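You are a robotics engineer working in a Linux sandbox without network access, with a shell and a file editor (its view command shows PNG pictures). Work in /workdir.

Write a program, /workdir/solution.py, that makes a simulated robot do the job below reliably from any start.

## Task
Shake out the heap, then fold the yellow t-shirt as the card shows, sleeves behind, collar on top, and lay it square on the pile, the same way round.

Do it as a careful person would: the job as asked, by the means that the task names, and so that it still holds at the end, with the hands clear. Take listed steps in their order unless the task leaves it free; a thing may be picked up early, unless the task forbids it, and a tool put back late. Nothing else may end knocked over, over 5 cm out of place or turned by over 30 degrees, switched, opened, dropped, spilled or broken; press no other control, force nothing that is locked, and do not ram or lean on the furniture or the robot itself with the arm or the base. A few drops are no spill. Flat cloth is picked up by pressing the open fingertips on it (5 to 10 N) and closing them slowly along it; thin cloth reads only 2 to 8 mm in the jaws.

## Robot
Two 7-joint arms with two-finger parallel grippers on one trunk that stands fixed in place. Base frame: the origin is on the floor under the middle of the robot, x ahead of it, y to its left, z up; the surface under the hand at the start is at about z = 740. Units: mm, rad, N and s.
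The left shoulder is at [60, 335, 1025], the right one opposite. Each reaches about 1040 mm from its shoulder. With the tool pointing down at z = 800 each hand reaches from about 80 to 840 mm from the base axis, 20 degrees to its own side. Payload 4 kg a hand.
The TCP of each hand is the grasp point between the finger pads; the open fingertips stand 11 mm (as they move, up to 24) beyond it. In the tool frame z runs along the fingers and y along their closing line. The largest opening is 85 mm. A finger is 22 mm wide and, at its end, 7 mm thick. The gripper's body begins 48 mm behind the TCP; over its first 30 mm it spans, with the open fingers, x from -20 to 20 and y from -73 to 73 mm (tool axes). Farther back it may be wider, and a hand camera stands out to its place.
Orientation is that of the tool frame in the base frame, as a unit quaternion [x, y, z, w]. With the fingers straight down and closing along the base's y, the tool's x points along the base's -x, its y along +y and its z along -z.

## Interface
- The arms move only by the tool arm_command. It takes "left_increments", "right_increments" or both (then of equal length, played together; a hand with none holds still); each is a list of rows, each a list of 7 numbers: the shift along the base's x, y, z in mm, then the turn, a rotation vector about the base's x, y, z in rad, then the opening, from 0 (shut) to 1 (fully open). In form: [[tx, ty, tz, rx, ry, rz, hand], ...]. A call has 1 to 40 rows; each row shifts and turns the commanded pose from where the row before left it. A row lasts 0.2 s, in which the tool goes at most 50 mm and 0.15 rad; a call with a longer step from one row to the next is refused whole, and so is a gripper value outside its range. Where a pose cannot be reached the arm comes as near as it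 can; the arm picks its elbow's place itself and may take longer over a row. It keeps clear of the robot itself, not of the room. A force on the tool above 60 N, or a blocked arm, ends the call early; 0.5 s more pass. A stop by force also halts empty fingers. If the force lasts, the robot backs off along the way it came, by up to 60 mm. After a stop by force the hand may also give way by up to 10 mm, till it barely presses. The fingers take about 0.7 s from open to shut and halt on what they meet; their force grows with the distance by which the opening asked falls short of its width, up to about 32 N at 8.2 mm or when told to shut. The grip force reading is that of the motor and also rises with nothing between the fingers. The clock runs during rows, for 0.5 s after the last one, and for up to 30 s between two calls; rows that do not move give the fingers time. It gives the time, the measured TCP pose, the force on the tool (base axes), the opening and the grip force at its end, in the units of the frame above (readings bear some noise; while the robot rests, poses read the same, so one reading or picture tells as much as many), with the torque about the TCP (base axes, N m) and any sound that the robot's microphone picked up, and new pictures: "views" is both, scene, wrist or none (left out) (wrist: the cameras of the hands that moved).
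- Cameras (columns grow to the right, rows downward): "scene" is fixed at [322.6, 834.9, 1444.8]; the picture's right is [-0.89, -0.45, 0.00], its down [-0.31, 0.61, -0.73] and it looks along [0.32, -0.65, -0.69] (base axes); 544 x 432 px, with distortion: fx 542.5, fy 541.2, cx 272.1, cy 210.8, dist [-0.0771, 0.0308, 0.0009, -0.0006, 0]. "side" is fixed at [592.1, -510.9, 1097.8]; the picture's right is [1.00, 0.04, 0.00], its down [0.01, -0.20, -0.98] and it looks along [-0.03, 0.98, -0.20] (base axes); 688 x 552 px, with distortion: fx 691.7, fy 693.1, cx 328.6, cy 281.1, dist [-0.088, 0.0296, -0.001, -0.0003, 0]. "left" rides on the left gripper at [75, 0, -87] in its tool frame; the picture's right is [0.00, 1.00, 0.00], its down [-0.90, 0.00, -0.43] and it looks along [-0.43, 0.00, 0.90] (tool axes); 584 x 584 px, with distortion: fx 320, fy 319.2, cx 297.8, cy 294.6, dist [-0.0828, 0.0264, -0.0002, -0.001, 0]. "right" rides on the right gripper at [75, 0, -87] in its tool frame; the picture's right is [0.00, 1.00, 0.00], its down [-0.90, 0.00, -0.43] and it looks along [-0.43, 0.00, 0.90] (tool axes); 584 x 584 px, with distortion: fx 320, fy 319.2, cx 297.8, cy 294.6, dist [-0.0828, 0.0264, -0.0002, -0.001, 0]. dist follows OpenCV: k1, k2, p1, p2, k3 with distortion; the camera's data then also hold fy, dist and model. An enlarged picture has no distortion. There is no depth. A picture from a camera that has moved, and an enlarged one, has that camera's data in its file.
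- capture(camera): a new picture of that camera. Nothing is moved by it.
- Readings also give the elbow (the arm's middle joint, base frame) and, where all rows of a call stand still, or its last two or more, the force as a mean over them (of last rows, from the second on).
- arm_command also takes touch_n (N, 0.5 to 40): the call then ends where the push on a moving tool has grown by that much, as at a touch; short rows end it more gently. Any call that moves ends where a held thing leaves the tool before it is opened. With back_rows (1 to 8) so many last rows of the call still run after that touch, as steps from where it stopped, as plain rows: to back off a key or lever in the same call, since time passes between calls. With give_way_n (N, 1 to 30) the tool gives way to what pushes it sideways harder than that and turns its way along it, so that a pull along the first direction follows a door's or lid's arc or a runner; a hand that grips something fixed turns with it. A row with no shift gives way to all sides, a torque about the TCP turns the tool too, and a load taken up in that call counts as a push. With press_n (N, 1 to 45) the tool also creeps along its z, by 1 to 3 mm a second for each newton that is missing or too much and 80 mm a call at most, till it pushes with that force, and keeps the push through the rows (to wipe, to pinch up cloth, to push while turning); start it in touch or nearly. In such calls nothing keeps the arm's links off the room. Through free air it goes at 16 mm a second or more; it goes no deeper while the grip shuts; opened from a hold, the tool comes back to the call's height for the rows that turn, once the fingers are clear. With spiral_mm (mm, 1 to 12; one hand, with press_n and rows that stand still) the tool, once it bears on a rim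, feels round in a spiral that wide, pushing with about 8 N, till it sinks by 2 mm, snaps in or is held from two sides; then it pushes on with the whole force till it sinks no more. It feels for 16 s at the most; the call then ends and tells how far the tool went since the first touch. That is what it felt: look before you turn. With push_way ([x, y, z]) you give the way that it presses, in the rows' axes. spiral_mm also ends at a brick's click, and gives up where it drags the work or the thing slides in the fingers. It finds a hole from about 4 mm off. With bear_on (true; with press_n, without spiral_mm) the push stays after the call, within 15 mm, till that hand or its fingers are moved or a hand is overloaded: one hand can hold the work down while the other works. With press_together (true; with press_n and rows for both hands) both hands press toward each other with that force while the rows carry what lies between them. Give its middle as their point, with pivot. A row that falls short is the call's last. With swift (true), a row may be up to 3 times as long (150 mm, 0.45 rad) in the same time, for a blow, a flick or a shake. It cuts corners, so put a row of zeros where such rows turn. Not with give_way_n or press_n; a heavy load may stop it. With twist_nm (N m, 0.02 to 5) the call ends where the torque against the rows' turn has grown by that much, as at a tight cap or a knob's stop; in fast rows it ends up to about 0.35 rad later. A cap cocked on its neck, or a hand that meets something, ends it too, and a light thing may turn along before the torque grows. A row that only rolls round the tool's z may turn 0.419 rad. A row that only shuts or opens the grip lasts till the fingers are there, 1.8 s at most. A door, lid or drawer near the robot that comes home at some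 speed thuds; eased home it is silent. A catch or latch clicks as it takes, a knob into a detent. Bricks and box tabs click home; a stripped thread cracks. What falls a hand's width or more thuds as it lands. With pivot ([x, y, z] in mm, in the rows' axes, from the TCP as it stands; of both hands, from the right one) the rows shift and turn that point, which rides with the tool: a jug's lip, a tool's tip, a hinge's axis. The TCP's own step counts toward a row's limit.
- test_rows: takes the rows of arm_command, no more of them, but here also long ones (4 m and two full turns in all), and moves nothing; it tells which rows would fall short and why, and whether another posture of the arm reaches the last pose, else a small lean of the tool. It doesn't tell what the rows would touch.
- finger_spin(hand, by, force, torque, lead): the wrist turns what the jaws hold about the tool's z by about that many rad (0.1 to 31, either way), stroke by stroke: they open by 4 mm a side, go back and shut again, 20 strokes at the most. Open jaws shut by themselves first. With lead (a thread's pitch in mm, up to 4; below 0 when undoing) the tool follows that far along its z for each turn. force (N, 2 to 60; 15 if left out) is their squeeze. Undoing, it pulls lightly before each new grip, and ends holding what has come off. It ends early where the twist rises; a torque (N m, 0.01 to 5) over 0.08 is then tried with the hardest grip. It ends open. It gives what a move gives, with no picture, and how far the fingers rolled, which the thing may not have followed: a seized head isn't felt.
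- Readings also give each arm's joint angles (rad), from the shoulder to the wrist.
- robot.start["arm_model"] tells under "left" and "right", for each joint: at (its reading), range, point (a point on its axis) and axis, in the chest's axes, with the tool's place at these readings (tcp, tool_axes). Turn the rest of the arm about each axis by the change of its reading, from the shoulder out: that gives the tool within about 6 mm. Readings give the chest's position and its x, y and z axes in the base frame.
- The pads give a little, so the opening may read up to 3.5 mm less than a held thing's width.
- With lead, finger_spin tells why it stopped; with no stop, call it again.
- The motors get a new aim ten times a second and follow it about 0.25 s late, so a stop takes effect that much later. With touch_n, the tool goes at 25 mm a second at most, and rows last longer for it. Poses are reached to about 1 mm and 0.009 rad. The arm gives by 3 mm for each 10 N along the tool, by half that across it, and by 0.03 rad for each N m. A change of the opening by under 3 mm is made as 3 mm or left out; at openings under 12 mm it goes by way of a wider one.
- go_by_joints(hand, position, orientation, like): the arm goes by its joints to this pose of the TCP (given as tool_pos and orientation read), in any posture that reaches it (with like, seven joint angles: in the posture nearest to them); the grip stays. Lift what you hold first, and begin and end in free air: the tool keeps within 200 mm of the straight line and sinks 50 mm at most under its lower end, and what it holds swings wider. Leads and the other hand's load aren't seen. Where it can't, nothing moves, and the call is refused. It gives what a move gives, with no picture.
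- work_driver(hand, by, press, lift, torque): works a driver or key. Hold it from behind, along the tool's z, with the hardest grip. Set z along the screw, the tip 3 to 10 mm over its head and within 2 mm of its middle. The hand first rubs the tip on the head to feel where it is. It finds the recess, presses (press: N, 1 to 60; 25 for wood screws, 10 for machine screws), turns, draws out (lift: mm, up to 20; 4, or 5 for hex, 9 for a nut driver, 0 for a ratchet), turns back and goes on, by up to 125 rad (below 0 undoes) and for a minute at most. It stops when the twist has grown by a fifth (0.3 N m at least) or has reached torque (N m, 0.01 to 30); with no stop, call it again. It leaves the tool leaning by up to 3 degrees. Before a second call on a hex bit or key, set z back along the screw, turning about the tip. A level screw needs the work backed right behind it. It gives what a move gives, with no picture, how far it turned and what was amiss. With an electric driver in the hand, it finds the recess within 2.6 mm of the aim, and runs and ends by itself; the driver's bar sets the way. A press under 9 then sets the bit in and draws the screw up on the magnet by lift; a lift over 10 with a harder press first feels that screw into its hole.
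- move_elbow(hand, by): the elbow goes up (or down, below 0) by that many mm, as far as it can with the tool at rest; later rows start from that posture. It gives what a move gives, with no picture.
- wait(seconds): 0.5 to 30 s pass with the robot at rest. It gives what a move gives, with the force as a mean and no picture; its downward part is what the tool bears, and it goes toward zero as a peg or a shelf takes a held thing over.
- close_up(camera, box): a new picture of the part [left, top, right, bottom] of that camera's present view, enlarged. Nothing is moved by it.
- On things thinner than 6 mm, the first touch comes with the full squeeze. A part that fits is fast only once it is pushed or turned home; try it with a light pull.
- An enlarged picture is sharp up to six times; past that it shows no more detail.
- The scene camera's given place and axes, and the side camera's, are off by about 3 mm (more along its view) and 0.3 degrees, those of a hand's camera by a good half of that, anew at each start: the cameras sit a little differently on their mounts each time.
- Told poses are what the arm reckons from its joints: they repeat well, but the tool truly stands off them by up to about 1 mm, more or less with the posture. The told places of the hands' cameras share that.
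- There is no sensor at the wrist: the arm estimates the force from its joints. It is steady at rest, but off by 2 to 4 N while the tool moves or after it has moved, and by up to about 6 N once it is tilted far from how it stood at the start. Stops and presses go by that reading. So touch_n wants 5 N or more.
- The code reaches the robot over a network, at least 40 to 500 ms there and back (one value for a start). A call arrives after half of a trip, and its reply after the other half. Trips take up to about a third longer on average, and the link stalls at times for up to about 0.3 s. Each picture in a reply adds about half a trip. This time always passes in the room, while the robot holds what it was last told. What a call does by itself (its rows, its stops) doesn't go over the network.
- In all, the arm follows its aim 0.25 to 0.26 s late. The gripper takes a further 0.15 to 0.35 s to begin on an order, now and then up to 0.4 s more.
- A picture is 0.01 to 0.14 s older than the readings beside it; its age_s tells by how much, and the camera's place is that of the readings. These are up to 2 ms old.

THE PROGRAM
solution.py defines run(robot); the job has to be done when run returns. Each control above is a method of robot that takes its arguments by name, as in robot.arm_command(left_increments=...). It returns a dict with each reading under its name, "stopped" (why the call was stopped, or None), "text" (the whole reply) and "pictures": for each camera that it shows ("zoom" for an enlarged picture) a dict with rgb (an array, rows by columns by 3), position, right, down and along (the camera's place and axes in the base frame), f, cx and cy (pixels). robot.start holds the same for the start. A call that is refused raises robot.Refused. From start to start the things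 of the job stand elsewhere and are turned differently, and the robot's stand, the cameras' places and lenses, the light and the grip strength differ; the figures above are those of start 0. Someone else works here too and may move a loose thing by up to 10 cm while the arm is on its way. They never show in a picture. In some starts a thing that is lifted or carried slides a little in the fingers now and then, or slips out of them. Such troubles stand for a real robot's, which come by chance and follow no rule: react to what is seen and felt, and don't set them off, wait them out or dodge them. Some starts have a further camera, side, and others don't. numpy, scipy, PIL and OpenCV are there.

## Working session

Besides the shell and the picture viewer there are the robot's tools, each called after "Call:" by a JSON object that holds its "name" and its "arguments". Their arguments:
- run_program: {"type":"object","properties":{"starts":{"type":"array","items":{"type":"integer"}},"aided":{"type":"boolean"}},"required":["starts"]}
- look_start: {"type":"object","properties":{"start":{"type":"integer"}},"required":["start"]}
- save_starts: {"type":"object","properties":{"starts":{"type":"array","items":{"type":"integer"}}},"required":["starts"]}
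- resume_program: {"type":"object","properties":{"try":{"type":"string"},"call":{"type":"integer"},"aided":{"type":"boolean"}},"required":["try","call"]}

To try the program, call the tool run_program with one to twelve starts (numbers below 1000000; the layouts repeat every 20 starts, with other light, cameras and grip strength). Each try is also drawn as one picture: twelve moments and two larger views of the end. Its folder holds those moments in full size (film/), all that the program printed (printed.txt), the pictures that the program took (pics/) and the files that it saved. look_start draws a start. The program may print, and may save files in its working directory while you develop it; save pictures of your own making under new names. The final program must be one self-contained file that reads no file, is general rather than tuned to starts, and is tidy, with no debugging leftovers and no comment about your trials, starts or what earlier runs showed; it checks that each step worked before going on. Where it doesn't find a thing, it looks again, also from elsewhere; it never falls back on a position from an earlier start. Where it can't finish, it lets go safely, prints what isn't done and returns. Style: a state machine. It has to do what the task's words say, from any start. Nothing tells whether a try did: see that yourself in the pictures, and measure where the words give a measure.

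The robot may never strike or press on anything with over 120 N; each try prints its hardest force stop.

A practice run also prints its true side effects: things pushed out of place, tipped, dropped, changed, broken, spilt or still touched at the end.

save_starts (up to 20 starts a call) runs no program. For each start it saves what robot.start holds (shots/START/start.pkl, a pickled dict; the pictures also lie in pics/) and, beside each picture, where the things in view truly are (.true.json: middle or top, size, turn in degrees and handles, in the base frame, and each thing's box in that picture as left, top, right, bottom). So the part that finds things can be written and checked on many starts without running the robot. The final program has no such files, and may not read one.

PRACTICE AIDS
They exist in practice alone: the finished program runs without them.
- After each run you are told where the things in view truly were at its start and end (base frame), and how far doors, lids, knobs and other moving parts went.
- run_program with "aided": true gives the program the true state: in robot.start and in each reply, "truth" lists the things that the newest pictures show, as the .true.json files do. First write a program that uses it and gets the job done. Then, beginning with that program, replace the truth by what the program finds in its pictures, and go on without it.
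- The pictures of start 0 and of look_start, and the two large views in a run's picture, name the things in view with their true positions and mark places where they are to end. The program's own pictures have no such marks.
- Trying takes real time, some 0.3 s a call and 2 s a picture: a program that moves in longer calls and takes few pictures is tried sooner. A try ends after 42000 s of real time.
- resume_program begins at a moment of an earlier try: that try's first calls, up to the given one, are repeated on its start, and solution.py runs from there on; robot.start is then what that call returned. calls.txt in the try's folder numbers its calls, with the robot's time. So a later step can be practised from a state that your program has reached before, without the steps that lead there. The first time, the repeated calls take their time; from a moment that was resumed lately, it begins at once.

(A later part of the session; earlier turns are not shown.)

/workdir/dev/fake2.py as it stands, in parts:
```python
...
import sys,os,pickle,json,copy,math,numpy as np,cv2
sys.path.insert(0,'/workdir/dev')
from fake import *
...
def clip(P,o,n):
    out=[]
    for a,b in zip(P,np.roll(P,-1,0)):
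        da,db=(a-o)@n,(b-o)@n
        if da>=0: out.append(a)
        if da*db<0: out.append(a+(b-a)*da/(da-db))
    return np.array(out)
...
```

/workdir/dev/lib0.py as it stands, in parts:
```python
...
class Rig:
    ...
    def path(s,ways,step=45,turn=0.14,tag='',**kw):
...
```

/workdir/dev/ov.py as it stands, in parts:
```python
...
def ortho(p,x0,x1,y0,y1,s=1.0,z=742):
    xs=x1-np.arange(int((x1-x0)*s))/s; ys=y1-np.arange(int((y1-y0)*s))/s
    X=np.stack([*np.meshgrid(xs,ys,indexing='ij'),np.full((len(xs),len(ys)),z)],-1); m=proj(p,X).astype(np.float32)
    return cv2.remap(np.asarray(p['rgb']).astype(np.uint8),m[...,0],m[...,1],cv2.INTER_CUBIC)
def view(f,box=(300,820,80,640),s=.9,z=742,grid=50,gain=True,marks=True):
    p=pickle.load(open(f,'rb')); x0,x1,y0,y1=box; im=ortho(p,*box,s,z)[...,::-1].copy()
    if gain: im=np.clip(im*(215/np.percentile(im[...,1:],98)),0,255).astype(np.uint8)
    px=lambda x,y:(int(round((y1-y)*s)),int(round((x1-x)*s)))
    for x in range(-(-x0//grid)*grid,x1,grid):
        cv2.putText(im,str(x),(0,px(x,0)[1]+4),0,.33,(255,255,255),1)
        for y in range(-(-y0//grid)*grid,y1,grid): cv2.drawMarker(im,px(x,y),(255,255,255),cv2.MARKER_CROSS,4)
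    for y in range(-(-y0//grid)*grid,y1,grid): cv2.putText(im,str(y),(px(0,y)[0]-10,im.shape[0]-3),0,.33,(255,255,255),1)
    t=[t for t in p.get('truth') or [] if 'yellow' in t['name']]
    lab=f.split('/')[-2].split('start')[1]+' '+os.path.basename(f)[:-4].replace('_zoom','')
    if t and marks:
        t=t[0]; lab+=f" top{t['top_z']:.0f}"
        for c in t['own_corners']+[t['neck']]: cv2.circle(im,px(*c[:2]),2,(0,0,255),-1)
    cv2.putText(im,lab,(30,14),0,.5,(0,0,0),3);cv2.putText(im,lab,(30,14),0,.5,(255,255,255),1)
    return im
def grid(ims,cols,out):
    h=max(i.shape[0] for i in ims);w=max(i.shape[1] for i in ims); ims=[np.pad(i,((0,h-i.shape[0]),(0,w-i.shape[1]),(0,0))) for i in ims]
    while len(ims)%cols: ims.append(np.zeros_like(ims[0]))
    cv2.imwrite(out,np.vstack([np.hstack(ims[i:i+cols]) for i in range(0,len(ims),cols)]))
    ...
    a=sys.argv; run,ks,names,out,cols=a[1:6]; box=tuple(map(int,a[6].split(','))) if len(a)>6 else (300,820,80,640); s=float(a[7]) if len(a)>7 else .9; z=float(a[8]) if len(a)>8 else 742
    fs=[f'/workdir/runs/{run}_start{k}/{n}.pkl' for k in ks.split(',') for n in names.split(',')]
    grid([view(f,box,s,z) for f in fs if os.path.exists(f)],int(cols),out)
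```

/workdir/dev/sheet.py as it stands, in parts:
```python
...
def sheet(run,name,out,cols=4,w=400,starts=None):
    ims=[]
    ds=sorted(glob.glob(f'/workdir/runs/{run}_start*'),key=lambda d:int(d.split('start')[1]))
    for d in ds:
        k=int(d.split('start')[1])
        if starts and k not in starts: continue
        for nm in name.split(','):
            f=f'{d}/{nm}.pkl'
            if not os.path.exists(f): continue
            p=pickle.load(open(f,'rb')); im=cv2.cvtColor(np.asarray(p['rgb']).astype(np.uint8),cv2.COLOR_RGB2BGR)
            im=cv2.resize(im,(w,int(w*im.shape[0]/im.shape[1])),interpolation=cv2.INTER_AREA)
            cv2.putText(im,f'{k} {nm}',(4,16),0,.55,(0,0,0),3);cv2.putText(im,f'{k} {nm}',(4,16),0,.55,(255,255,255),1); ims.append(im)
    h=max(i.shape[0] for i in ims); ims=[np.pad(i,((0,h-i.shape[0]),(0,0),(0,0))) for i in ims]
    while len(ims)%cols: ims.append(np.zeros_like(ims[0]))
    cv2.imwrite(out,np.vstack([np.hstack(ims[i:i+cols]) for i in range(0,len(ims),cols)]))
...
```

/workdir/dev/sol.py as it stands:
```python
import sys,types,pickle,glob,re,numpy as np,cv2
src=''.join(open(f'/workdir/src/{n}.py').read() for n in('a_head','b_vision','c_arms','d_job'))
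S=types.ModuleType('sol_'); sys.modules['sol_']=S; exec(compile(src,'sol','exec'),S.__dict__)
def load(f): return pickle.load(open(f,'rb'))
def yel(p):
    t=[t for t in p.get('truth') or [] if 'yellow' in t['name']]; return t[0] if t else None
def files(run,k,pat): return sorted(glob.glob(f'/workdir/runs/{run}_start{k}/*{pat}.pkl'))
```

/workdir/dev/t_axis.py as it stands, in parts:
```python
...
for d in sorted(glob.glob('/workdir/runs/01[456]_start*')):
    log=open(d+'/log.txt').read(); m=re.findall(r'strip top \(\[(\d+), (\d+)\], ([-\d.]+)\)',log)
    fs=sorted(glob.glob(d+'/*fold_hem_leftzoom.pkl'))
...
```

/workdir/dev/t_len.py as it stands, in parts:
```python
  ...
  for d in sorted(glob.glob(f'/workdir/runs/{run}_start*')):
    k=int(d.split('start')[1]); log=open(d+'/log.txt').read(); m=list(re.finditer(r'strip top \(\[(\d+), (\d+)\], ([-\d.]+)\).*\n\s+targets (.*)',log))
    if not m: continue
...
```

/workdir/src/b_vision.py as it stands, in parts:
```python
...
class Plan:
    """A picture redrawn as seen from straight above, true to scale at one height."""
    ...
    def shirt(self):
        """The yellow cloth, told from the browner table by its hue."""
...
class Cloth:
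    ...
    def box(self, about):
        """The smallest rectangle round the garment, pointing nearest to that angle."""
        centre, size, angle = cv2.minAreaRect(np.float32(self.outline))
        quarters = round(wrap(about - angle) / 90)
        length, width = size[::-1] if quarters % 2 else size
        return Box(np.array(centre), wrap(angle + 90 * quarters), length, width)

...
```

Call:
{"name": "run_program", "arguments": {"starts": [0,1,2,3,5,6,7,9,8,10,11,12], "aided": true}}

```text
start 0: the program ran to its end; ended at 290 s after 111 calls; force stops 0; side effects: none; picture: runs/017_start0/film.png
truly, at the start (base frame, mm): small yellow t-shirt middle [569.0, 439.0, 772.0], its own corners (two of the hem, then the upper outer ends) [[490.0, 434.0, 741.0], [562.0, 443.0, 741.0], [618.0, 341.0, 741.0], [514.0, 516.0, 741.0]], the middle of its top edge [653.0, 417.0, 745.0], 20% lying open; small folded blue t-shirt middle [511.0, -29.0, 785.0], turned -92.0 degrees; small folded cream t-shirt middle [509.0, -40.0, 764.0], turned -95.0 degrees; shirt pile board middle [509.0, -34.0, 747.0], turned -93.0 degrees
truly, at the end (base frame, mm): small yellow t-shirt middle [537.0, 488.0, 757.0], its own corners (two of the hem, then the upper outer ends) [[360.0, 604.0, 754.0], [401.0, 386.0, 742.0], [598.0, 424.0, 748.0], [554.0, 365.0, 749.0]], the middle of its top edge [675.0, 579.0, 742.0], 36% lying open; small folded blue t-shirt middle [511.0, -29.0, 785.0], turned -92.0 degrees; small folded cream t-shirt middle [509.0, -40.0, 764.0], turned -95.0 degrees; shirt pile board middle [509.0, -34.0, 747.0], turned -93.0 degrees
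Trouble in 'shake out the heap': forced (right hand): the held thing left the tool.
Missed in 'lay the shirt flat, face down': the left hand caught too little cloth.
Missed in 'lay the shirt flat, face down': the left hand caught too little cloth.
out of time

start 1: the program ran to its end; ended at 200 s after 78 calls; force stops 0; side effects: none; picture: runs/017_start1/film.png
truly, at the start (base frame, mm): small yellow t-shirt middle [563.0, 421.0, 772.0], its own corners (two of the hem, then the upper outer ends) [[642.0, 425.0, 741.0], [570.0, 416.0, 741.0], [514.0, 519.0, 741.0], [618.0, 344.0, 741.0]], the middle of its top edge [479.0, 443.0, 745.0], 20% lying open; small folded blue t-shirt middle [505.0, -7.0, 785.0], turned -79.0 degrees; small folded cream t-shirt middle [507.0, -9.0, 764.0], turned -82.0 degrees; shirt pile board middle [505.0, -12.0, 747.0], turned -80.0 degrees
truly, at the end (base frame, mm): small yellow t-shirt middle [568.0, 527.0, 746.0], its own corners (two of the hem, then the upper outer ends) [[797.0, 549.0, 745.0], [691.0, 294.0, 742.0], [369.0, 400.0, 745.0], [516.0, 677.0, 755.0]], the middle of its top edge [403.0, 629.0, 742.0], 83% lying open; small folded blue t-shirt middle [505.0, -7.0, 785.0], turned -79.0 degrees; small folded cream t-shirt middle [507.0, -9.0, 764.0], turned -82.0 degrees; shirt pile board middle [505.0, -12.0, 747.0], turned -80.0 degrees
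Trouble in 'shake out the heap': forced (left hand): the held thing left the tool.
Missed in 'lay the shirt flat, face down': the left hand caught too little cloth.
flat again

start 2: the program ran to its end; ended at 310 s after 118 calls; force stops 0; side effects: none; picture: runs/017_start2/film.png
truly, at the start (base frame, mm): small yellow t-shirt middle [569.0, 439.0, 772.0], its own corners (two of the hem, then the upper outer ends) [[490.0, 434.0, 741.0], [562.0, 443.0, 741.0], [618.0, 341.0, 741.0], [514.0, 516.0, 741.0]], the middle of its top edge [653.0, 417.0, 745.0], 20% lying open; small folded blue t-shirt middle [613.0, -4.0, 785.0], turned -80.0 degrees; small folded cream t-shirt middle [615.0, -6.0, 764.0], turned -83.0 degrees; shirt pile board middle [613.0, -9.0, 747.0], turned -82.0 degrees
truly, at the end (base frame, mm): small yellow t-shirt middle [565.0, 340.0, 748.0], its own corners (two of the hem, then the upper outer ends) [[634.0, 337.0, 763.0], [377.0, 236.0, 754.0], [403.0, 496.0, 754.0], [669.0, 387.0, 773.0]], the middle of its top edge [652.0, 492.0, 749.0], 66% lying open; small folded blue t-shirt middle [613.0, -4.0, 785.0], turned -80.0 degrees; small folded cream t-shirt middle [615.0, -6.0, 764.0], turned -83.0 degrees; shirt pile board middle [613.0, -9.0, 747.0], turned -82.0 degrees
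Trouble in 'lay the shirt flat, face down': forced (right hand): the held thing left the tool.
out of time

start 3: the program ran to its end; ended at 255 s after 88 calls; force stops 0; side effects: none; picture: runs/017_start3/film.png
truly, at the start (base frame, mm): small yellow t-shirt middle [569.0, 439.0, 772.0], its own corners (two of the hem, then the upper outer ends) [[490.0, 434.0, 741.0], [562.0, 443.0, 741.0], [618.0, 341.0, 741.0], [514.0, 516.0, 741.0]], the middle of its top edge [653.0, 417.0, 745.0], 20% lying open; small folded blue t-shirt middle [615.0, -6.0, 785.0], turned -107.0 degrees; small folded cream t-shirt middle [610.0, -13.0, 764.0], turned -110.0 degrees; shirt pile board middle [612.0, -10.0, 747.0], turned -108.0 degrees
truly, at the end (base frame, mm): small yellow t-shirt middle [442.0, 583.0, 766.0], its own corners (two of the hem, then the upper outer ends) [[682.0, 587.0, 755.0], [436.0, 439.0, 742.0], [342.0, 564.0, 741.0], [389.0, 595.0, 796.0]], the middle of its top edge [397.0, 585.0, 755.0], 30% lying open; small folded blue t-shirt middle [615.0, -6.0, 785.0], turned -107.0 degrees; small folded cream t-shirt middle [610.0, -13.0, 764.0], turned -110.0 degrees; shirt pile board middle [612.0, -10.0, 747.0], turned -108.0 degrees
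Trouble in 'lay the shirt flat, face down': forced (left hand): the held thing left the tool.
Trouble in 'lay the shirt flat, face down': the left hand holds no cloth.
Missed in 'shake out the heap': a hand didn't get to the cloth.
Missed in 'shake out the heap': a hand didn't get to the cloth.
Not done: shake out the heap, and what follows it: it was tried too often.

start 5: the program ran to its end; ended at 130 s after 53 calls; force stops 0; side effects: none; picture: runs/017_start5/film.png
truly, at the start (base frame, mm): small yellow t-shirt middle [563.0, 421.0, 772.0], its own corners (two of the hem, then the upper outer ends) [[642.0, 425.0, 741.0], [570.0, 416.0, 741.0], [514.0, 519.0, 741.0], [618.0, 344.0, 741.0]], the middle of its top edge [479.0, 443.0, 745.0], 20% lying open; small folded blue t-shirt middle [559.0, -3.0, 785.0], turned -87.0 degrees; small folded cream t-shirt middle [559.0, -10.0, 764.0], turned -90.0 degrees; shirt pile board middle [558.0, -8.0, 747.0], turned -89.0 degrees
truly, at the end (base frame, mm): small yellow t-shirt middle [490.0, 446.0, 745.0], its own corners (two of the hem, then the upper outer ends) [[701.0, 601.0, 753.0], [722.0, 326.0, 743.0], [454.0, 271.0, 744.0], [355.0, 561.0, 755.0]], the middle of its top edge [324.0, 430.0, 703.0], 82% lying open; small folded blue t-shirt middle [559.0, -3.0, 785.0], turned -87.0 degrees; small folded cream t-shirt middle [559.0, -10.0, 764.0], turned -90.0 degrees; shirt pile board middle [558.0, -8.0, 747.0], turned -89.0 degrees
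Trouble in 'lay the shirt flat, face down': forced (right hand): the held thing left the tool.
flat again

start 6: the program ran to its end; ended at 167 s after 72 calls; force stops 0; side effects: none; picture: runs/017_start6/film.png
truly, at the start (base frame, mm): small yellow t-shirt middle [563.0, 421.0, 772.0], its own corners (two of the hem, then the upper outer ends) [[642.0, 425.0, 741.0], [570.0, 416.0, 741.0], [514.0, 519.0, 741.0], [618.0, 344.0, 741.0]], the middle of its top edge [479.0, 443.0, 745.0], 20% lying open; small folded blue t-shirt middle [596.0, -9.0, 785.0], turned -73.0 degrees; small folded cream t-shirt middle [598.0, -12.0, 764.0], turned -76.0 degrees; shirt pile board middle [596.0, -14.0, 747.0], turned -74.0 degrees
truly, at the end (base frame, mm): small yellow t-shirt middle [485.0, 510.0, 751.0], its own corners (two of the hem, then the upper outer ends) [[576.0, 346.0, 752.0], [720.0, 567.0, 747.0], [481.0, 379.0, 749.0], [334.0, 519.0, 672.0]], the middle of its top edge [367.0, 590.0, 750.0], 42% lying open; small folded blue t-shirt middle [596.0, -9.0, 785.0], turned -73.0 degrees; small folded cream t-shirt middle [598.0, -12.0, 764.0], turned -76.0 degrees; shirt pile board middle [596.0, -14.0, 747.0], turned -74.0 degrees
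Trouble in 'lay the shirt flat, face down': forced (left hand): the held thing left the tool.
Missed in 'shake out the heap': a hand didn't get to the cloth.
Missed in 'shake out the heap': a hand didn't get to the cloth.
Missed in 'shake out the heap': a hand didn't get to the cloth.
Not done: shake out the heap, and what follows it: it was tried too often.

start 7: the program ran to its end; ended at 237 s after 112 calls; force stops 0; side effects: none; picture: runs/017_start7/film.png
truly, at the start (base frame, mm): small yellow t-shirt middle [569.0, 439.0, 772.0], its own corners (two of the hem, then the upper outer ends) [[490.0, 434.0, 741.0], [562.0, 443.0, 741.0], [618.0, 341.0, 741.0], [514.0, 516.0, 741.0]], the middle of its top edge [653.0, 417.0, 745.0], 20% lying open; small folded blue t-shirt middle [606.0, -1.0, 785.0], turned -66.0 degrees; small folded cream t-shirt middle [608.0, -10.0, 764.0], turned -68.0 degrees; shirt pile board middle [607.0, -6.0, 747.0], turned -67.0 degrees
truly, at the end (base frame, mm): small yellow t-shirt middle [516.0, 407.0, 747.0], its own corners (two of the hem, then the upper outer ends) [[380.0, 213.0, 761.0], [673.0, 209.0, 749.0], [726.0, 532.0, 741.0], [340.0, 519.0, 732.0]], the middle of its top edge [520.0, 407.0, 742.0], 69% lying open; small folded blue t-shirt middle [606.0, -1.0, 785.0], turned -66.0 degrees; small folded cream t-shirt middle [608.0, -10.0, 764.0], turned -68.0 degrees; shirt pile board middle [607.0, -6.0, 747.0], turned -67.0 degrees
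truly, parts that move: teal gift mailer left front ear turns from 90 (shut) to 0 (open) degrees: -0 at the start, -0 to -0 on the way, -0 at the end; teal gift mailer front wall turns from 90 (shut) to 0 (open) degrees: 0 at the start, 0 to 0 on the way, 0 at the end; teal gift mailer right front ear turns from 90 (shut) to 0 (open) degrees: -0 at the start, -0 to -0 on the way, -0 at the end
Trouble in 'lay the shirt flat, face down': forced (right hand): the held thing left the tool.
Trouble in 'lay the shirt flat, face down': the right hand can't reach [645. 534.].
Trouble in 'lay the shirt flat, face down': the right hand can't reach [645. 534.].
Trouble in 'lay the shirt flat, face down': the right hand can't reach [645. 534.].
Trouble in 'shake out the heap': the left hand holds no cloth.
Not done: lay the shirt flat, face down, and what follows it: it was tried too often.

start 9: the program ran to its end; ended at 229 s after 90 calls; force stops 0; side effects: none; picture: runs/017_start9/film.png
truly, at the start (base frame, mm): small yellow t-shirt middle [563.0, 421.0, 772.0], its own corners (two of the hem, then the upper outer ends) [[642.0, 425.0, 741.0], [570.0, 416.0, 741.0], [514.0, 519.0, 741.0], [618.0, 344.0, 741.0]], the middle of its top edge [479.0, 443.0, 745.0], 20% lying open; small folded blue t-shirt middle [626.0, -36.0, 785.0], turned -87.0 degrees; small folded cream t-shirt middle [627.0, -44.0, 764.0], turned -90.0 degrees; shirt pile board middle [625.0, -41.0, 747.0], turned -88.0 degrees
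truly, at the end (base frame, mm): small yellow t-shirt middle [576.0, 332.0, 747.0], its own corners (two of the hem, then the upper outer ends) [[384.0, 168.0, 742.0], [351.0, 460.0, 749.0], [567.0, 455.0, 747.0], [711.0, 150.0, 751.0]], the middle of its top edge [732.0, 385.0, 756.0], 78% lying open; small folded blue t-shirt middle [626.0, -36.0, 785.0], turned -87.0 degrees; small folded cream t-shirt middle [627.0, -44.0, 764.0], turned -90.0 degrees; shirt pile board middle [625.0, -41.0, 747.0], turned -88.0 degrees
Trouble in 'lay the shirt flat, face down': forced (left hand): the held thing left the tool.
Trouble in 'lay the shirt flat, face down': the right hand can't reach [749. 442.].
Trouble in 'lay the shirt flat, face down': the right hand can't reach [748. 442.].
Missed in 'lay the shirt flat, face down': a hand didn't get to the cloth.
Not done: lay the shirt flat, face down, and what follows it: it was tried too often.

start 8: the program ran to its end; ended at 214 s after 110 calls; force stops 0; side effects: none; picture: runs/017_start8/film.png
truly, at the start (base frame, mm): small yellow t-shirt middle [569.0, 439.0, 772.0], its own corners (two of the hem, then the upper outer ends) [[490.0, 434.0, 741.0], [562.0, 443.0, 741.0], [618.0, 341.0, 741.0], [514.0, 516.0, 741.0]], the middle of its top edge [653.0, 417.0, 745.0], 20% lying open; small folded blue t-shirt middle [575.0, -2.0, 785.0], turned -99.0 degrees; small folded cream t-shirt middle [572.0, -15.0, 764.0], turned -102.0 degrees; shirt pile board middle [573.0, -7.0, 747.0], turned -100.0 degrees
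truly, at the end (base frame, mm): small yellow t-shirt middle [547.0, -5.0, 810.0], its own corners (two of the hem, then the upper outer ends) [[670.0, -7.0, 814.0], [649.0, -91.0, 816.0], [554.0, 51.0, 813.0], [545.0, -41.0, 813.0]], the middle of its top edge [645.0, -6.0, 823.0], 27% lying open; t-shirt folding card middle [916.0, 383.0, 873.0], turned -99.0 degrees; small folded blue t-shirt middle [575.0, -2.0, 785.0], turned -99.0 degrees; small folded cream t-shirt middle [572.0, -15.0, 764.0], turned -102.0 degrees; shirt pile board middle [573.0, -7.0, 747.0], turned -100.0 degrees
The hem slipped: forced (right hand): the held thing left the tool.
The shirt is 201 x 219 mm, 10 mm and 3 degrees off the pile.

start 10: the program ran to its end; ended at 223 s after 102 calls; force stops 0; side effects: none; picture: runs/017_start10/film.png
truly, at the start (base frame, mm): small yellow t-shirt middle [563.0, 421.0, 772.0], its own corners (two of the hem, then the upper outer ends) [[642.0, 425.0, 741.0], [570.0, 416.0, 741.0], [514.0, 519.0, 741.0], [618.0, 344.0, 741.0]], the middle of its top edge [479.0, 443.0, 745.0], 20% lying open; small folded blue t-shirt middle [632.0, -5.0, 785.0], turned -76.0 degrees; small folded cream t-shirt middle [634.0, -7.0, 764.0], turned -78.0 degrees; shirt pile board middle [632.0, -10.0, 747.0], turned -77.0 degrees
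truly, at the end (base frame, mm): small yellow t-shirt middle [612.0, -14.0, 812.0], its own corners (two of the hem, then the upper outer ends) [[699.0, 24.0, 806.0], [691.0, -51.0, 811.0], [620.0, 34.0, 821.0], [635.0, -36.0, 828.0]], the middle of its top edge [736.0, 18.0, 797.0], 28% lying open; t-shirt folding card middle [867.0, 381.0, 873.0], turned -99.0 degrees; small folded blue t-shirt middle [632.0, -5.0, 785.0], turned -76.0 degrees; small folded cream t-shirt middle [634.0, -7.0, 764.0], turned -78.0 degrees; shirt pile board middle [632.0, -10.0, 747.0], turned -77.0 degrees
The hem slipped: forced (right hand): the held thing left the tool.
The shirt is 186 x 240 mm, 3 mm and 0 degrees off the pile.

start 11: the program ran to its end; ended at 277 s after 128 calls; force stops 0; side effects: none; picture: runs/017_start11/film.png
truly, at the start (base frame, mm): small yellow t-shirt middle [563.0, 421.0, 772.0], its own corners (two of the hem, then the upper outer ends) [[642.0, 425.0, 741.0], [570.0, 416.0, 741.0], [514.0, 519.0, 741.0], [618.0, 344.0, 741.0]], the middle of its top edge [479.0, 443.0, 745.0], 20% lying open; small folded blue t-shirt middle [600.0, -15.0, 785.0], turned -74.0 degrees; small folded cream t-shirt middle [602.0, -18.0, 764.0], turned -77.0 degrees; shirt pile board middle [600.0, -20.0, 747.0], turned -76.0 degrees; t-shirt folding card middle [872.0, 411.0, 873.0], turned -84.0 degrees
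truly, at the end (base frame, mm): small yellow t-shirt middle [559.0, 516.0, 752.0], its own corners (two of the hem, then the upper outer ends) [[697.0, 433.0, 759.0], [522.0, 425.0, 746.0], [332.0, 597.0, 743.0], [634.0, 421.0, 748.0]], the middle of its top edge [492.0, 425.0, 747.0], 43% lying open; small folded blue t-shirt middle [600.0, -15.0, 785.0], turned -74.0 degrees; small folded cream t-shirt middle [602.0, -18.0, 764.0], turned -77.0 degrees; shirt pile board middle [600.0, -20.0, 747.0], turned -76.0 degrees
Trouble in 'turn the shirt over onto the pile': forced (right hand): the held thing left the tool.
Missed in 'shake out the heap': a hand didn't get to the cloth.
Missed in 'shake out the heap': a hand didn't get to the cloth.
Missed in 'shake out the heap': a hand didn't get to the cloth.
Not done: shake out the heap, and what follows it: it was tried too often.

start 12: the program ran to its end; ended at 348 s after 156 calls; force stops 0; side effects: none; picture: runs/017_start12/film.png
truly, at the start (base frame, mm): small yellow t-shirt middle [569.0, 439.0, 772.0], its own corners (two of the hem, then the upper outer ends) [[490.0, 434.0, 741.0], [562.0, 443.0, 741.0], [618.0, 341.0, 741.0], [514.0, 516.0, 741.0]], the middle of its top edge [653.0, 417.0, 745.0], 20% lying open; small folded blue t-shirt middle [507.0, -3.0, 785.0], turned -85.0 degrees; small folded cream t-shirt middle [509.0, -8.0, 764.0], turned -88.0 degrees; shirt pile board middle [506.0, -8.0, 747.0], turned -86.0 degrees
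truly, at the end (base frame, mm): small yellow t-shirt middle [558.0, 518.0, 752.0], its own corners (two of the hem, then the upper outer ends) [[613.0, 328.0, 748.0], [701.0, 498.0, 742.0], [624.0, 430.0, 753.0], [384.0, 539.0, 759.0]], the middle of its top edge [448.0, 495.0, 742.0], 43% lying open; small folded blue t-shirt middle [507.0, -3.0, 785.0], turned -85.0 degrees; small folded cream t-shirt middle [509.0, -8.0, 764.0], turned -88.0 degrees; shirt pile board middle [506.0, -8.0, 747.0], turned -86.0 degrees
Missed in 'fold the hem up to the collar': the right hand caught too little cloth.
Trouble in 'turn the shirt over onto the pile': forced (left hand): the held thing left the tool.
Missed in 'shake out the heap': a hand didn't get to the cloth.
Missed in 'shake out the heap': a hand didn't get to the cloth.
Missed in 'shake out the heap': a hand didn't get to the cloth.
Not done: shake out the heap, and what follows it: it was tried too often.
```

```bash
cd /workdir; cat dev/ov.py | head -60; cat > dev/t_seq.py <<'E'
# python3 dev/t_seq.py RUN ks out [cols]: all assess views after the forced slip, with the next pinch targets and true corners
import sys; sys.path.insert(0,'/workdir/dev')
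from sol import *
import ov
run,ks,out=sys.argv[1:4]; cols=int(sys.argv[4]) if len(sys.argv)>4 else 6; ims=[]; s=.46; box=(280,850,100,750)
for k in ks.split(','):
    d=f'/workdir/runs/{run}_start{k}'; log=open(d+'/log.txt').read(); log=log[max(log.rfind('FORCED'),0):]; parts=re.split(r'truth (\d+_assess_leftzoom) ',log)[1:]; row=[]; last=None
    for nm,txt in zip(parts[::2],parts[1::2]):
        p=load(f'{d}/{nm}.pkl'); t=yel(p); key=str(t['own_corners'])
        im=ov.ortho(p,*box,s,742)[...,::-1]; im=np.clip(im*(225/np.percentile(im[...,1:],97)),0,255).astype(np.uint8).copy()
        P=lambda q:(int((box[3]-q[1])*s),int((box[1]-q[0])*s))
        for j,q in enumerate(t['own_corners']): cv2.circle(im,P(q),3,(0,0,255) if j<2 else (255,0,0),-1)
        cv2.circle(im,P(t['neck']),3,(0,160,0),-1)
        m=re.search(r'assess (\w+) hem (None|\(.*?\)) face_up (\w+)',txt); g=re.search(r'targets (.*)',txt)
        if g:
            for h,v in eval(g[1]).items(): cv2.putText(im,h[0].upper(),np.add(P(v),(-5,5)),0,.5,(255,255,255),2)
        cv2.putText(im,f'{k} {m[1][:6] if m else ""} {m[3][0] if m else ""} {t["lies_open"]}',(4,14),0,.5,(0,0,0),2)
        c=np.array(t['own_corners'])
        if last is not None and abs(c-last).max()<12: row.pop()
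        last=c; row.append(im)
    row=row[:cols]; ims+=row+[row[0]*0]*(cols-len(row))
ov.grid(ims,cols,out)
E
python3 dev/t_seq.py 017 0,1,2,3,5 out/a.png 7; python3 dev/t_seq.py 017 6,7,9,11,12 out/b.png 7
```

```text
import sys,pickle,numpy as np,cv2,os
def proj(p,X):
    d=X-np.array(p['position']); z=d@np.array(p['along']); u=d@np.array(p['right'])/z; v=d@np.array(p['down'])/z
    k=p.get('dist')
    if k is not None and any(k):
        r=u*u+v*v; s=1+k[0]*r+k[1]*r*r; u,v=u*s+2*k[2]*u*v+k[3]*(r+2*u*u),v*s+k[2]*(r+2*v*v)+2*k[3]*u*v
    return np.stack([p['f']*u+p['cx'],p.get('fy',p['f'])*v+p['cy']],-1)
def ortho(p,x0,x1,y0,y1,s=1.0,z=742):
    xs=x1-np.arange(int((x1-x0)*s))/s; ys=y1-np.arange(int((y1-y0)*s))/s
    X=np.stack([*np.meshgrid(xs,ys,indexing='ij'),np.full((len(xs),len(ys)),z)],-1); m=proj(p,X).astype(np.float32)
    return cv2.remap(np.asarray(p['rgb']).astype(np.uint8),m[...,0],m[...,1],cv2.INTER_CUBIC)
def view(f,box=(300,820,80,640),s=.9,z=742,grid=50,gain=True,marks=True):
    p=pickle.load(open(f,'rb')); x0,x1,y0,y1=box; im=ortho(p,*box,s,z)[...,::-1].copy()
    if gain: im=np.clip(im*(215/np.percentile(im[...,1:],98)),0,255).astype(np.uint8)
    px=lambda x,y:(int(round((y1-y)*s)),int(round((x1-x)*s)))
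    for x in range(-(-x0//grid)*grid,x1,grid):
        cv2.putText(im,str(x),(0,px(x,0)[1]+4),0,.33,(255,255,255),1)
        for y in range(-(-y0//grid)*grid,y1,grid): cv2.drawMarker(im,px(x,y),(255,255,255),cv2.MARKER_CROSS,4)
    for y in range(-(-y0//grid)*grid,y1,grid): cv2.putText(im,str(y),(px(0,y)[0]-10,im.shape[0]-3),0,.33,(255,255,255),1)
    t=[t for t in p.get('truth') or [] if 'yellow' in t['name']]
    lab=f.split('/')[-2].split('start')[1]+' '+os.path.basename(f)[:-4].replace('_zoom','')
    if t and marks:
        t=t[0]; lab+=f" top{t['top_z']:.0f}"
        for c in t['own_corners']+[t['neck']]: cv2.circle(im,px(*c[:2]),2,(0,0,255),-1)
    cv2.putText(im,lab,(30,14),0,.5,(0,0,0),3);cv2.putText(im,lab,(30,14),0,.5,(255,255,255),1)
    return im
def grid(ims,cols,out):
    h=max(i.shape[0] for i in ims);w=max(i.shape[1] for i in ims); ims=[np.pad(i,((0,h-i.shape[0]),(0,w-i.shape[1]),(0,0))) for i in ims]
    while len(ims)%cols: ims.append(np.zeros_like(ims[0]))
    cv2.imwrite(out,np.vstack([np.hstack(ims[i:i+cols]) for i in range(0,len(ims),cols)]))
if __name__=='__main__':
    a=sys.argv; run,ks,names,out,cols=a[1:6]; box=tuple(map(int,a[6].split(','))) if len(a)>6 else (300,820,80,640); s=float(a[7]) if len(a)>7 else .9; z=float(a[8]) if len(a)>8 else 742
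    fs=[f'/workdir/runs/{run}_start{k}/{n}.pkl' for k in ks.split(',') for n in names.split(',')]
    grid([view(f,box,s,z) for f in fs if os.path.exists(f)],int(cols),out)
```

View /workdir/out/a.png

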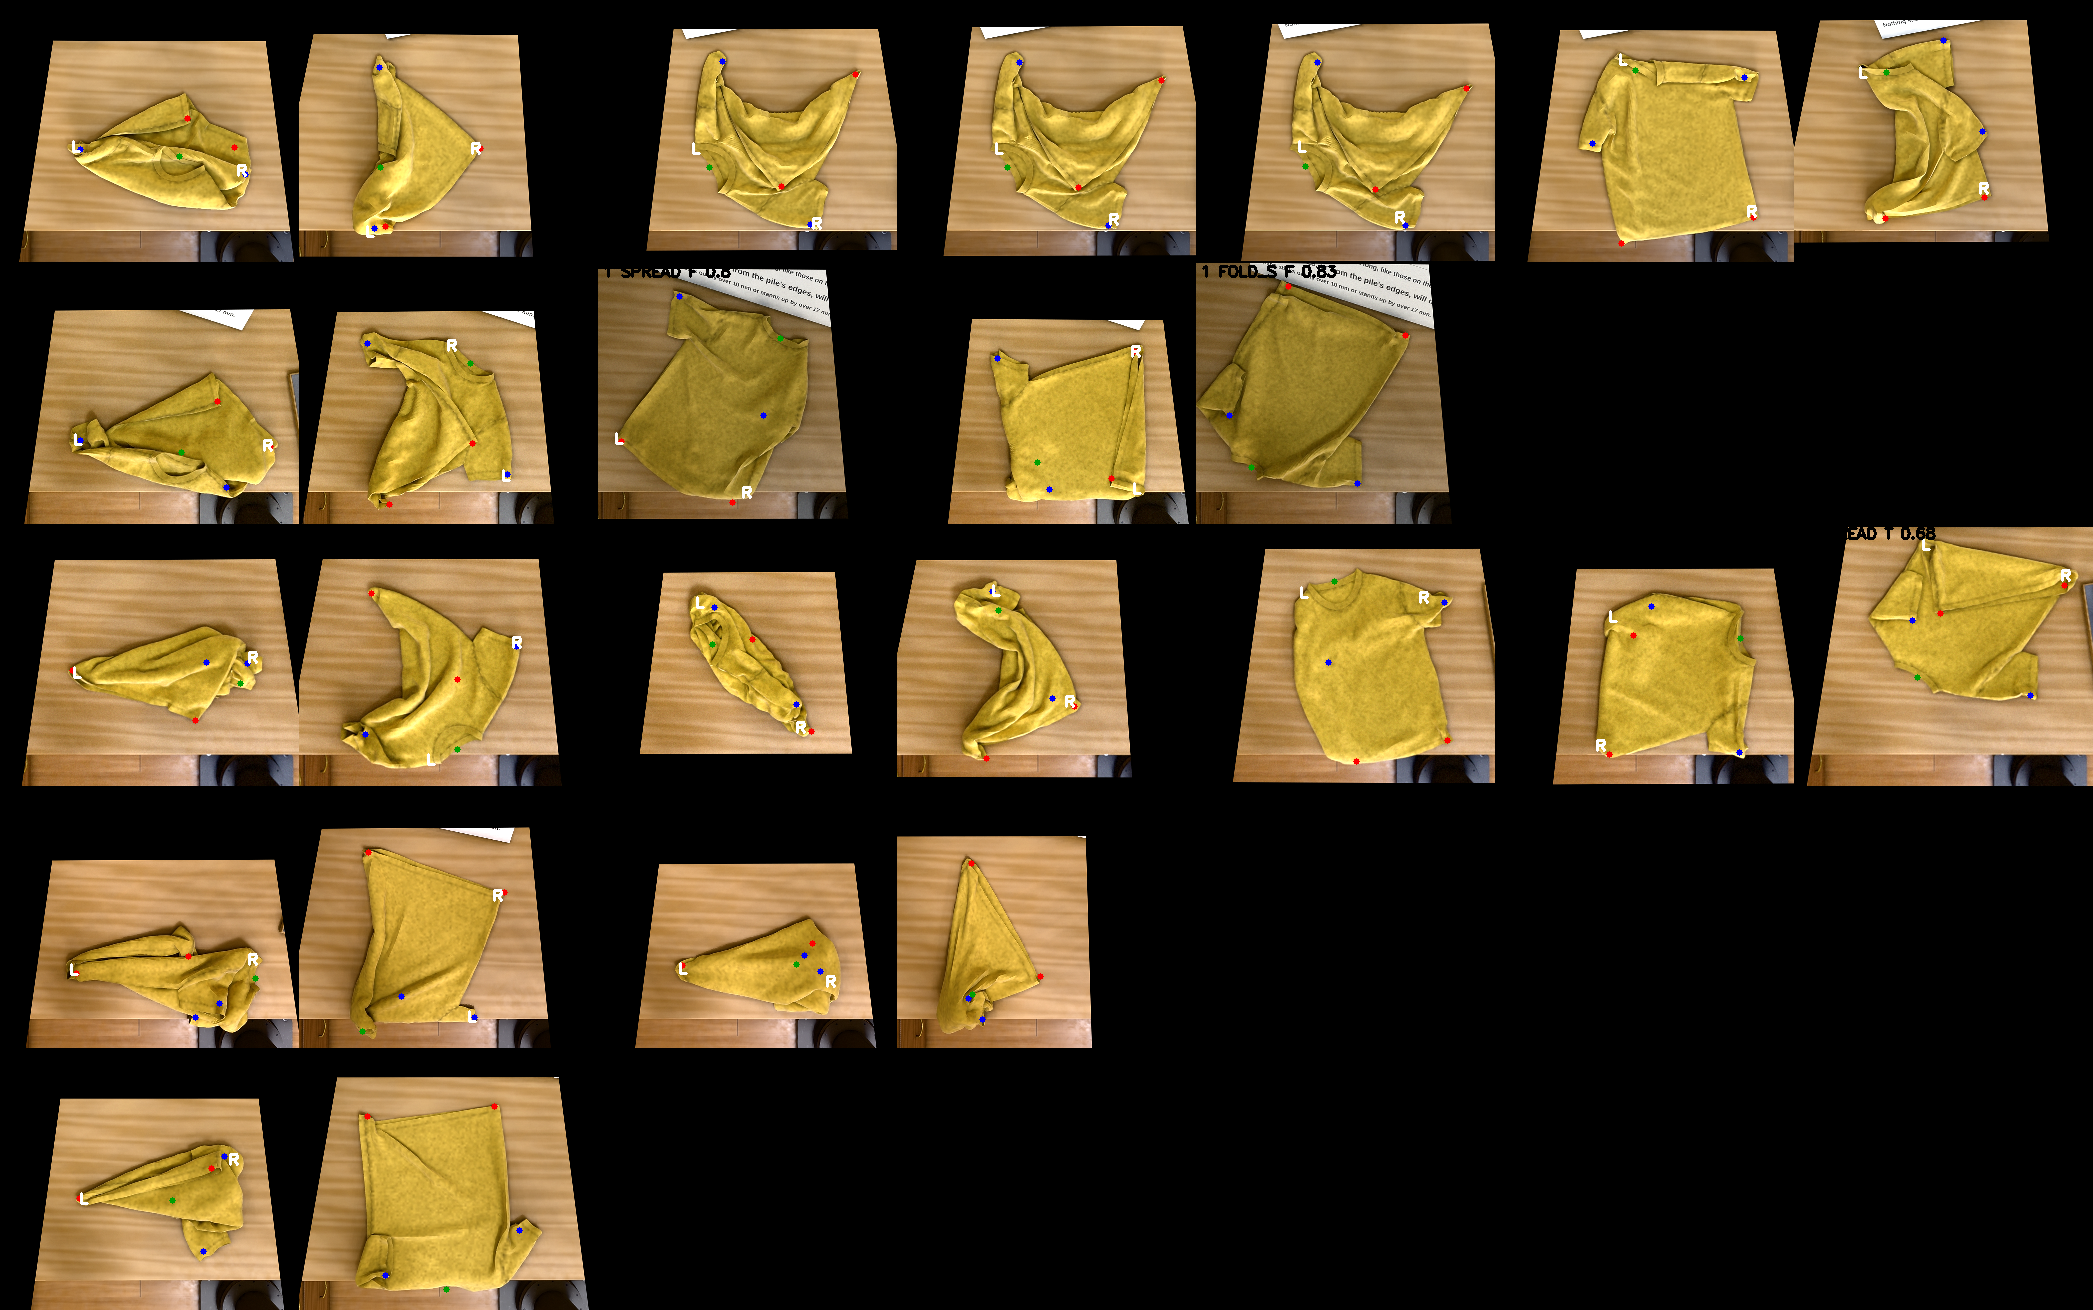

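View /workdir/out/b.png

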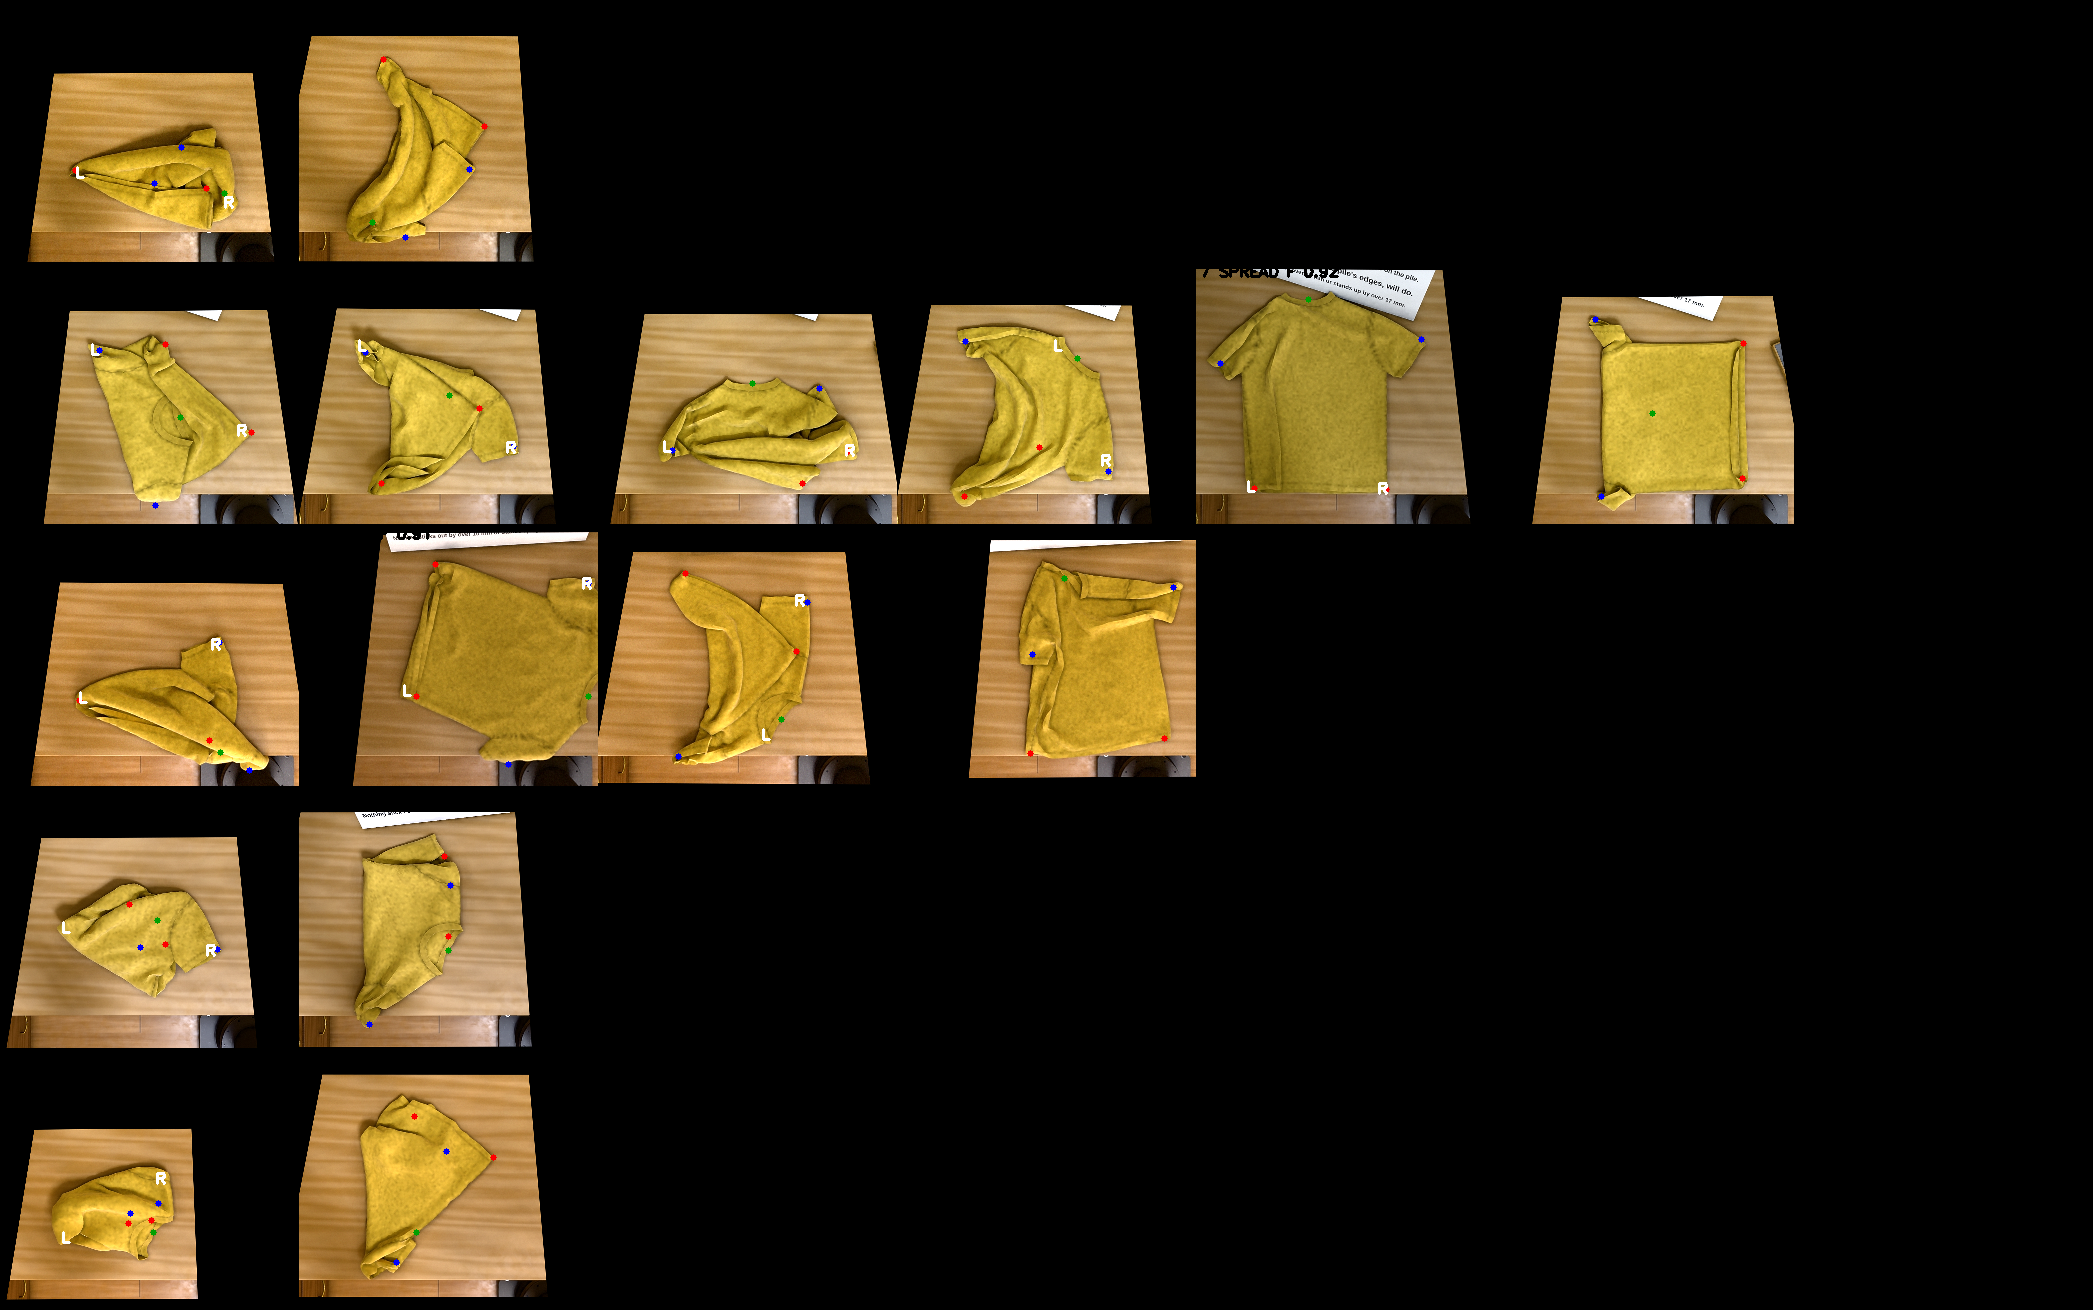

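```bash
cd /workdir; cat > dev/t_band.py <<'E'
import sys; sys.path.insert(0,'/workdir/dev')
from sol import *
import ov
ims=[]
for k,i in((7,-5),(9,3),(0,-2),(3,3),(6,3),(2,-4)):
    fs=files('017',k,'assess_leftzoom'); f=fs[i]; p=load(f); print(f,yel(p)['lies_open'],round(p['f']))
    c=S.Plan(p,742).shirt(); lo=c.outline.min(0)-10; hi=lo+[500,500]
    im=ov.ortho(p,lo[0],hi[0],lo[1],hi[1],1.1,742)[...,::-1]; g=im[...,1:].astype(float).sum(-1); m=np.percentile(g,75)
    ims.append(np.clip((g/m-.7)*600,0,255).astype(np.uint8)[...,None].repeat(3,2))
ov.grid(ims,3,'out/a.png')
E
python3 dev/t_band.py
```

```text
/workdir/runs/017_start7/27_assess_leftzoom.pkl 0.44 651
/workdir/runs/017_start9/18_assess_leftzoom.pkl 0.91 526
/workdir/runs/017_start0/33_assess_leftzoom.pkl 0.44 671
/workdir/runs/017_start3/18_assess_leftzoom.pkl 0.61 624
/workdir/runs/017_start6/18_assess_leftzoom.pkl 0.42 616
/workdir/runs/017_start2/27_assess_leftzoom.pkl 0.77 590
```

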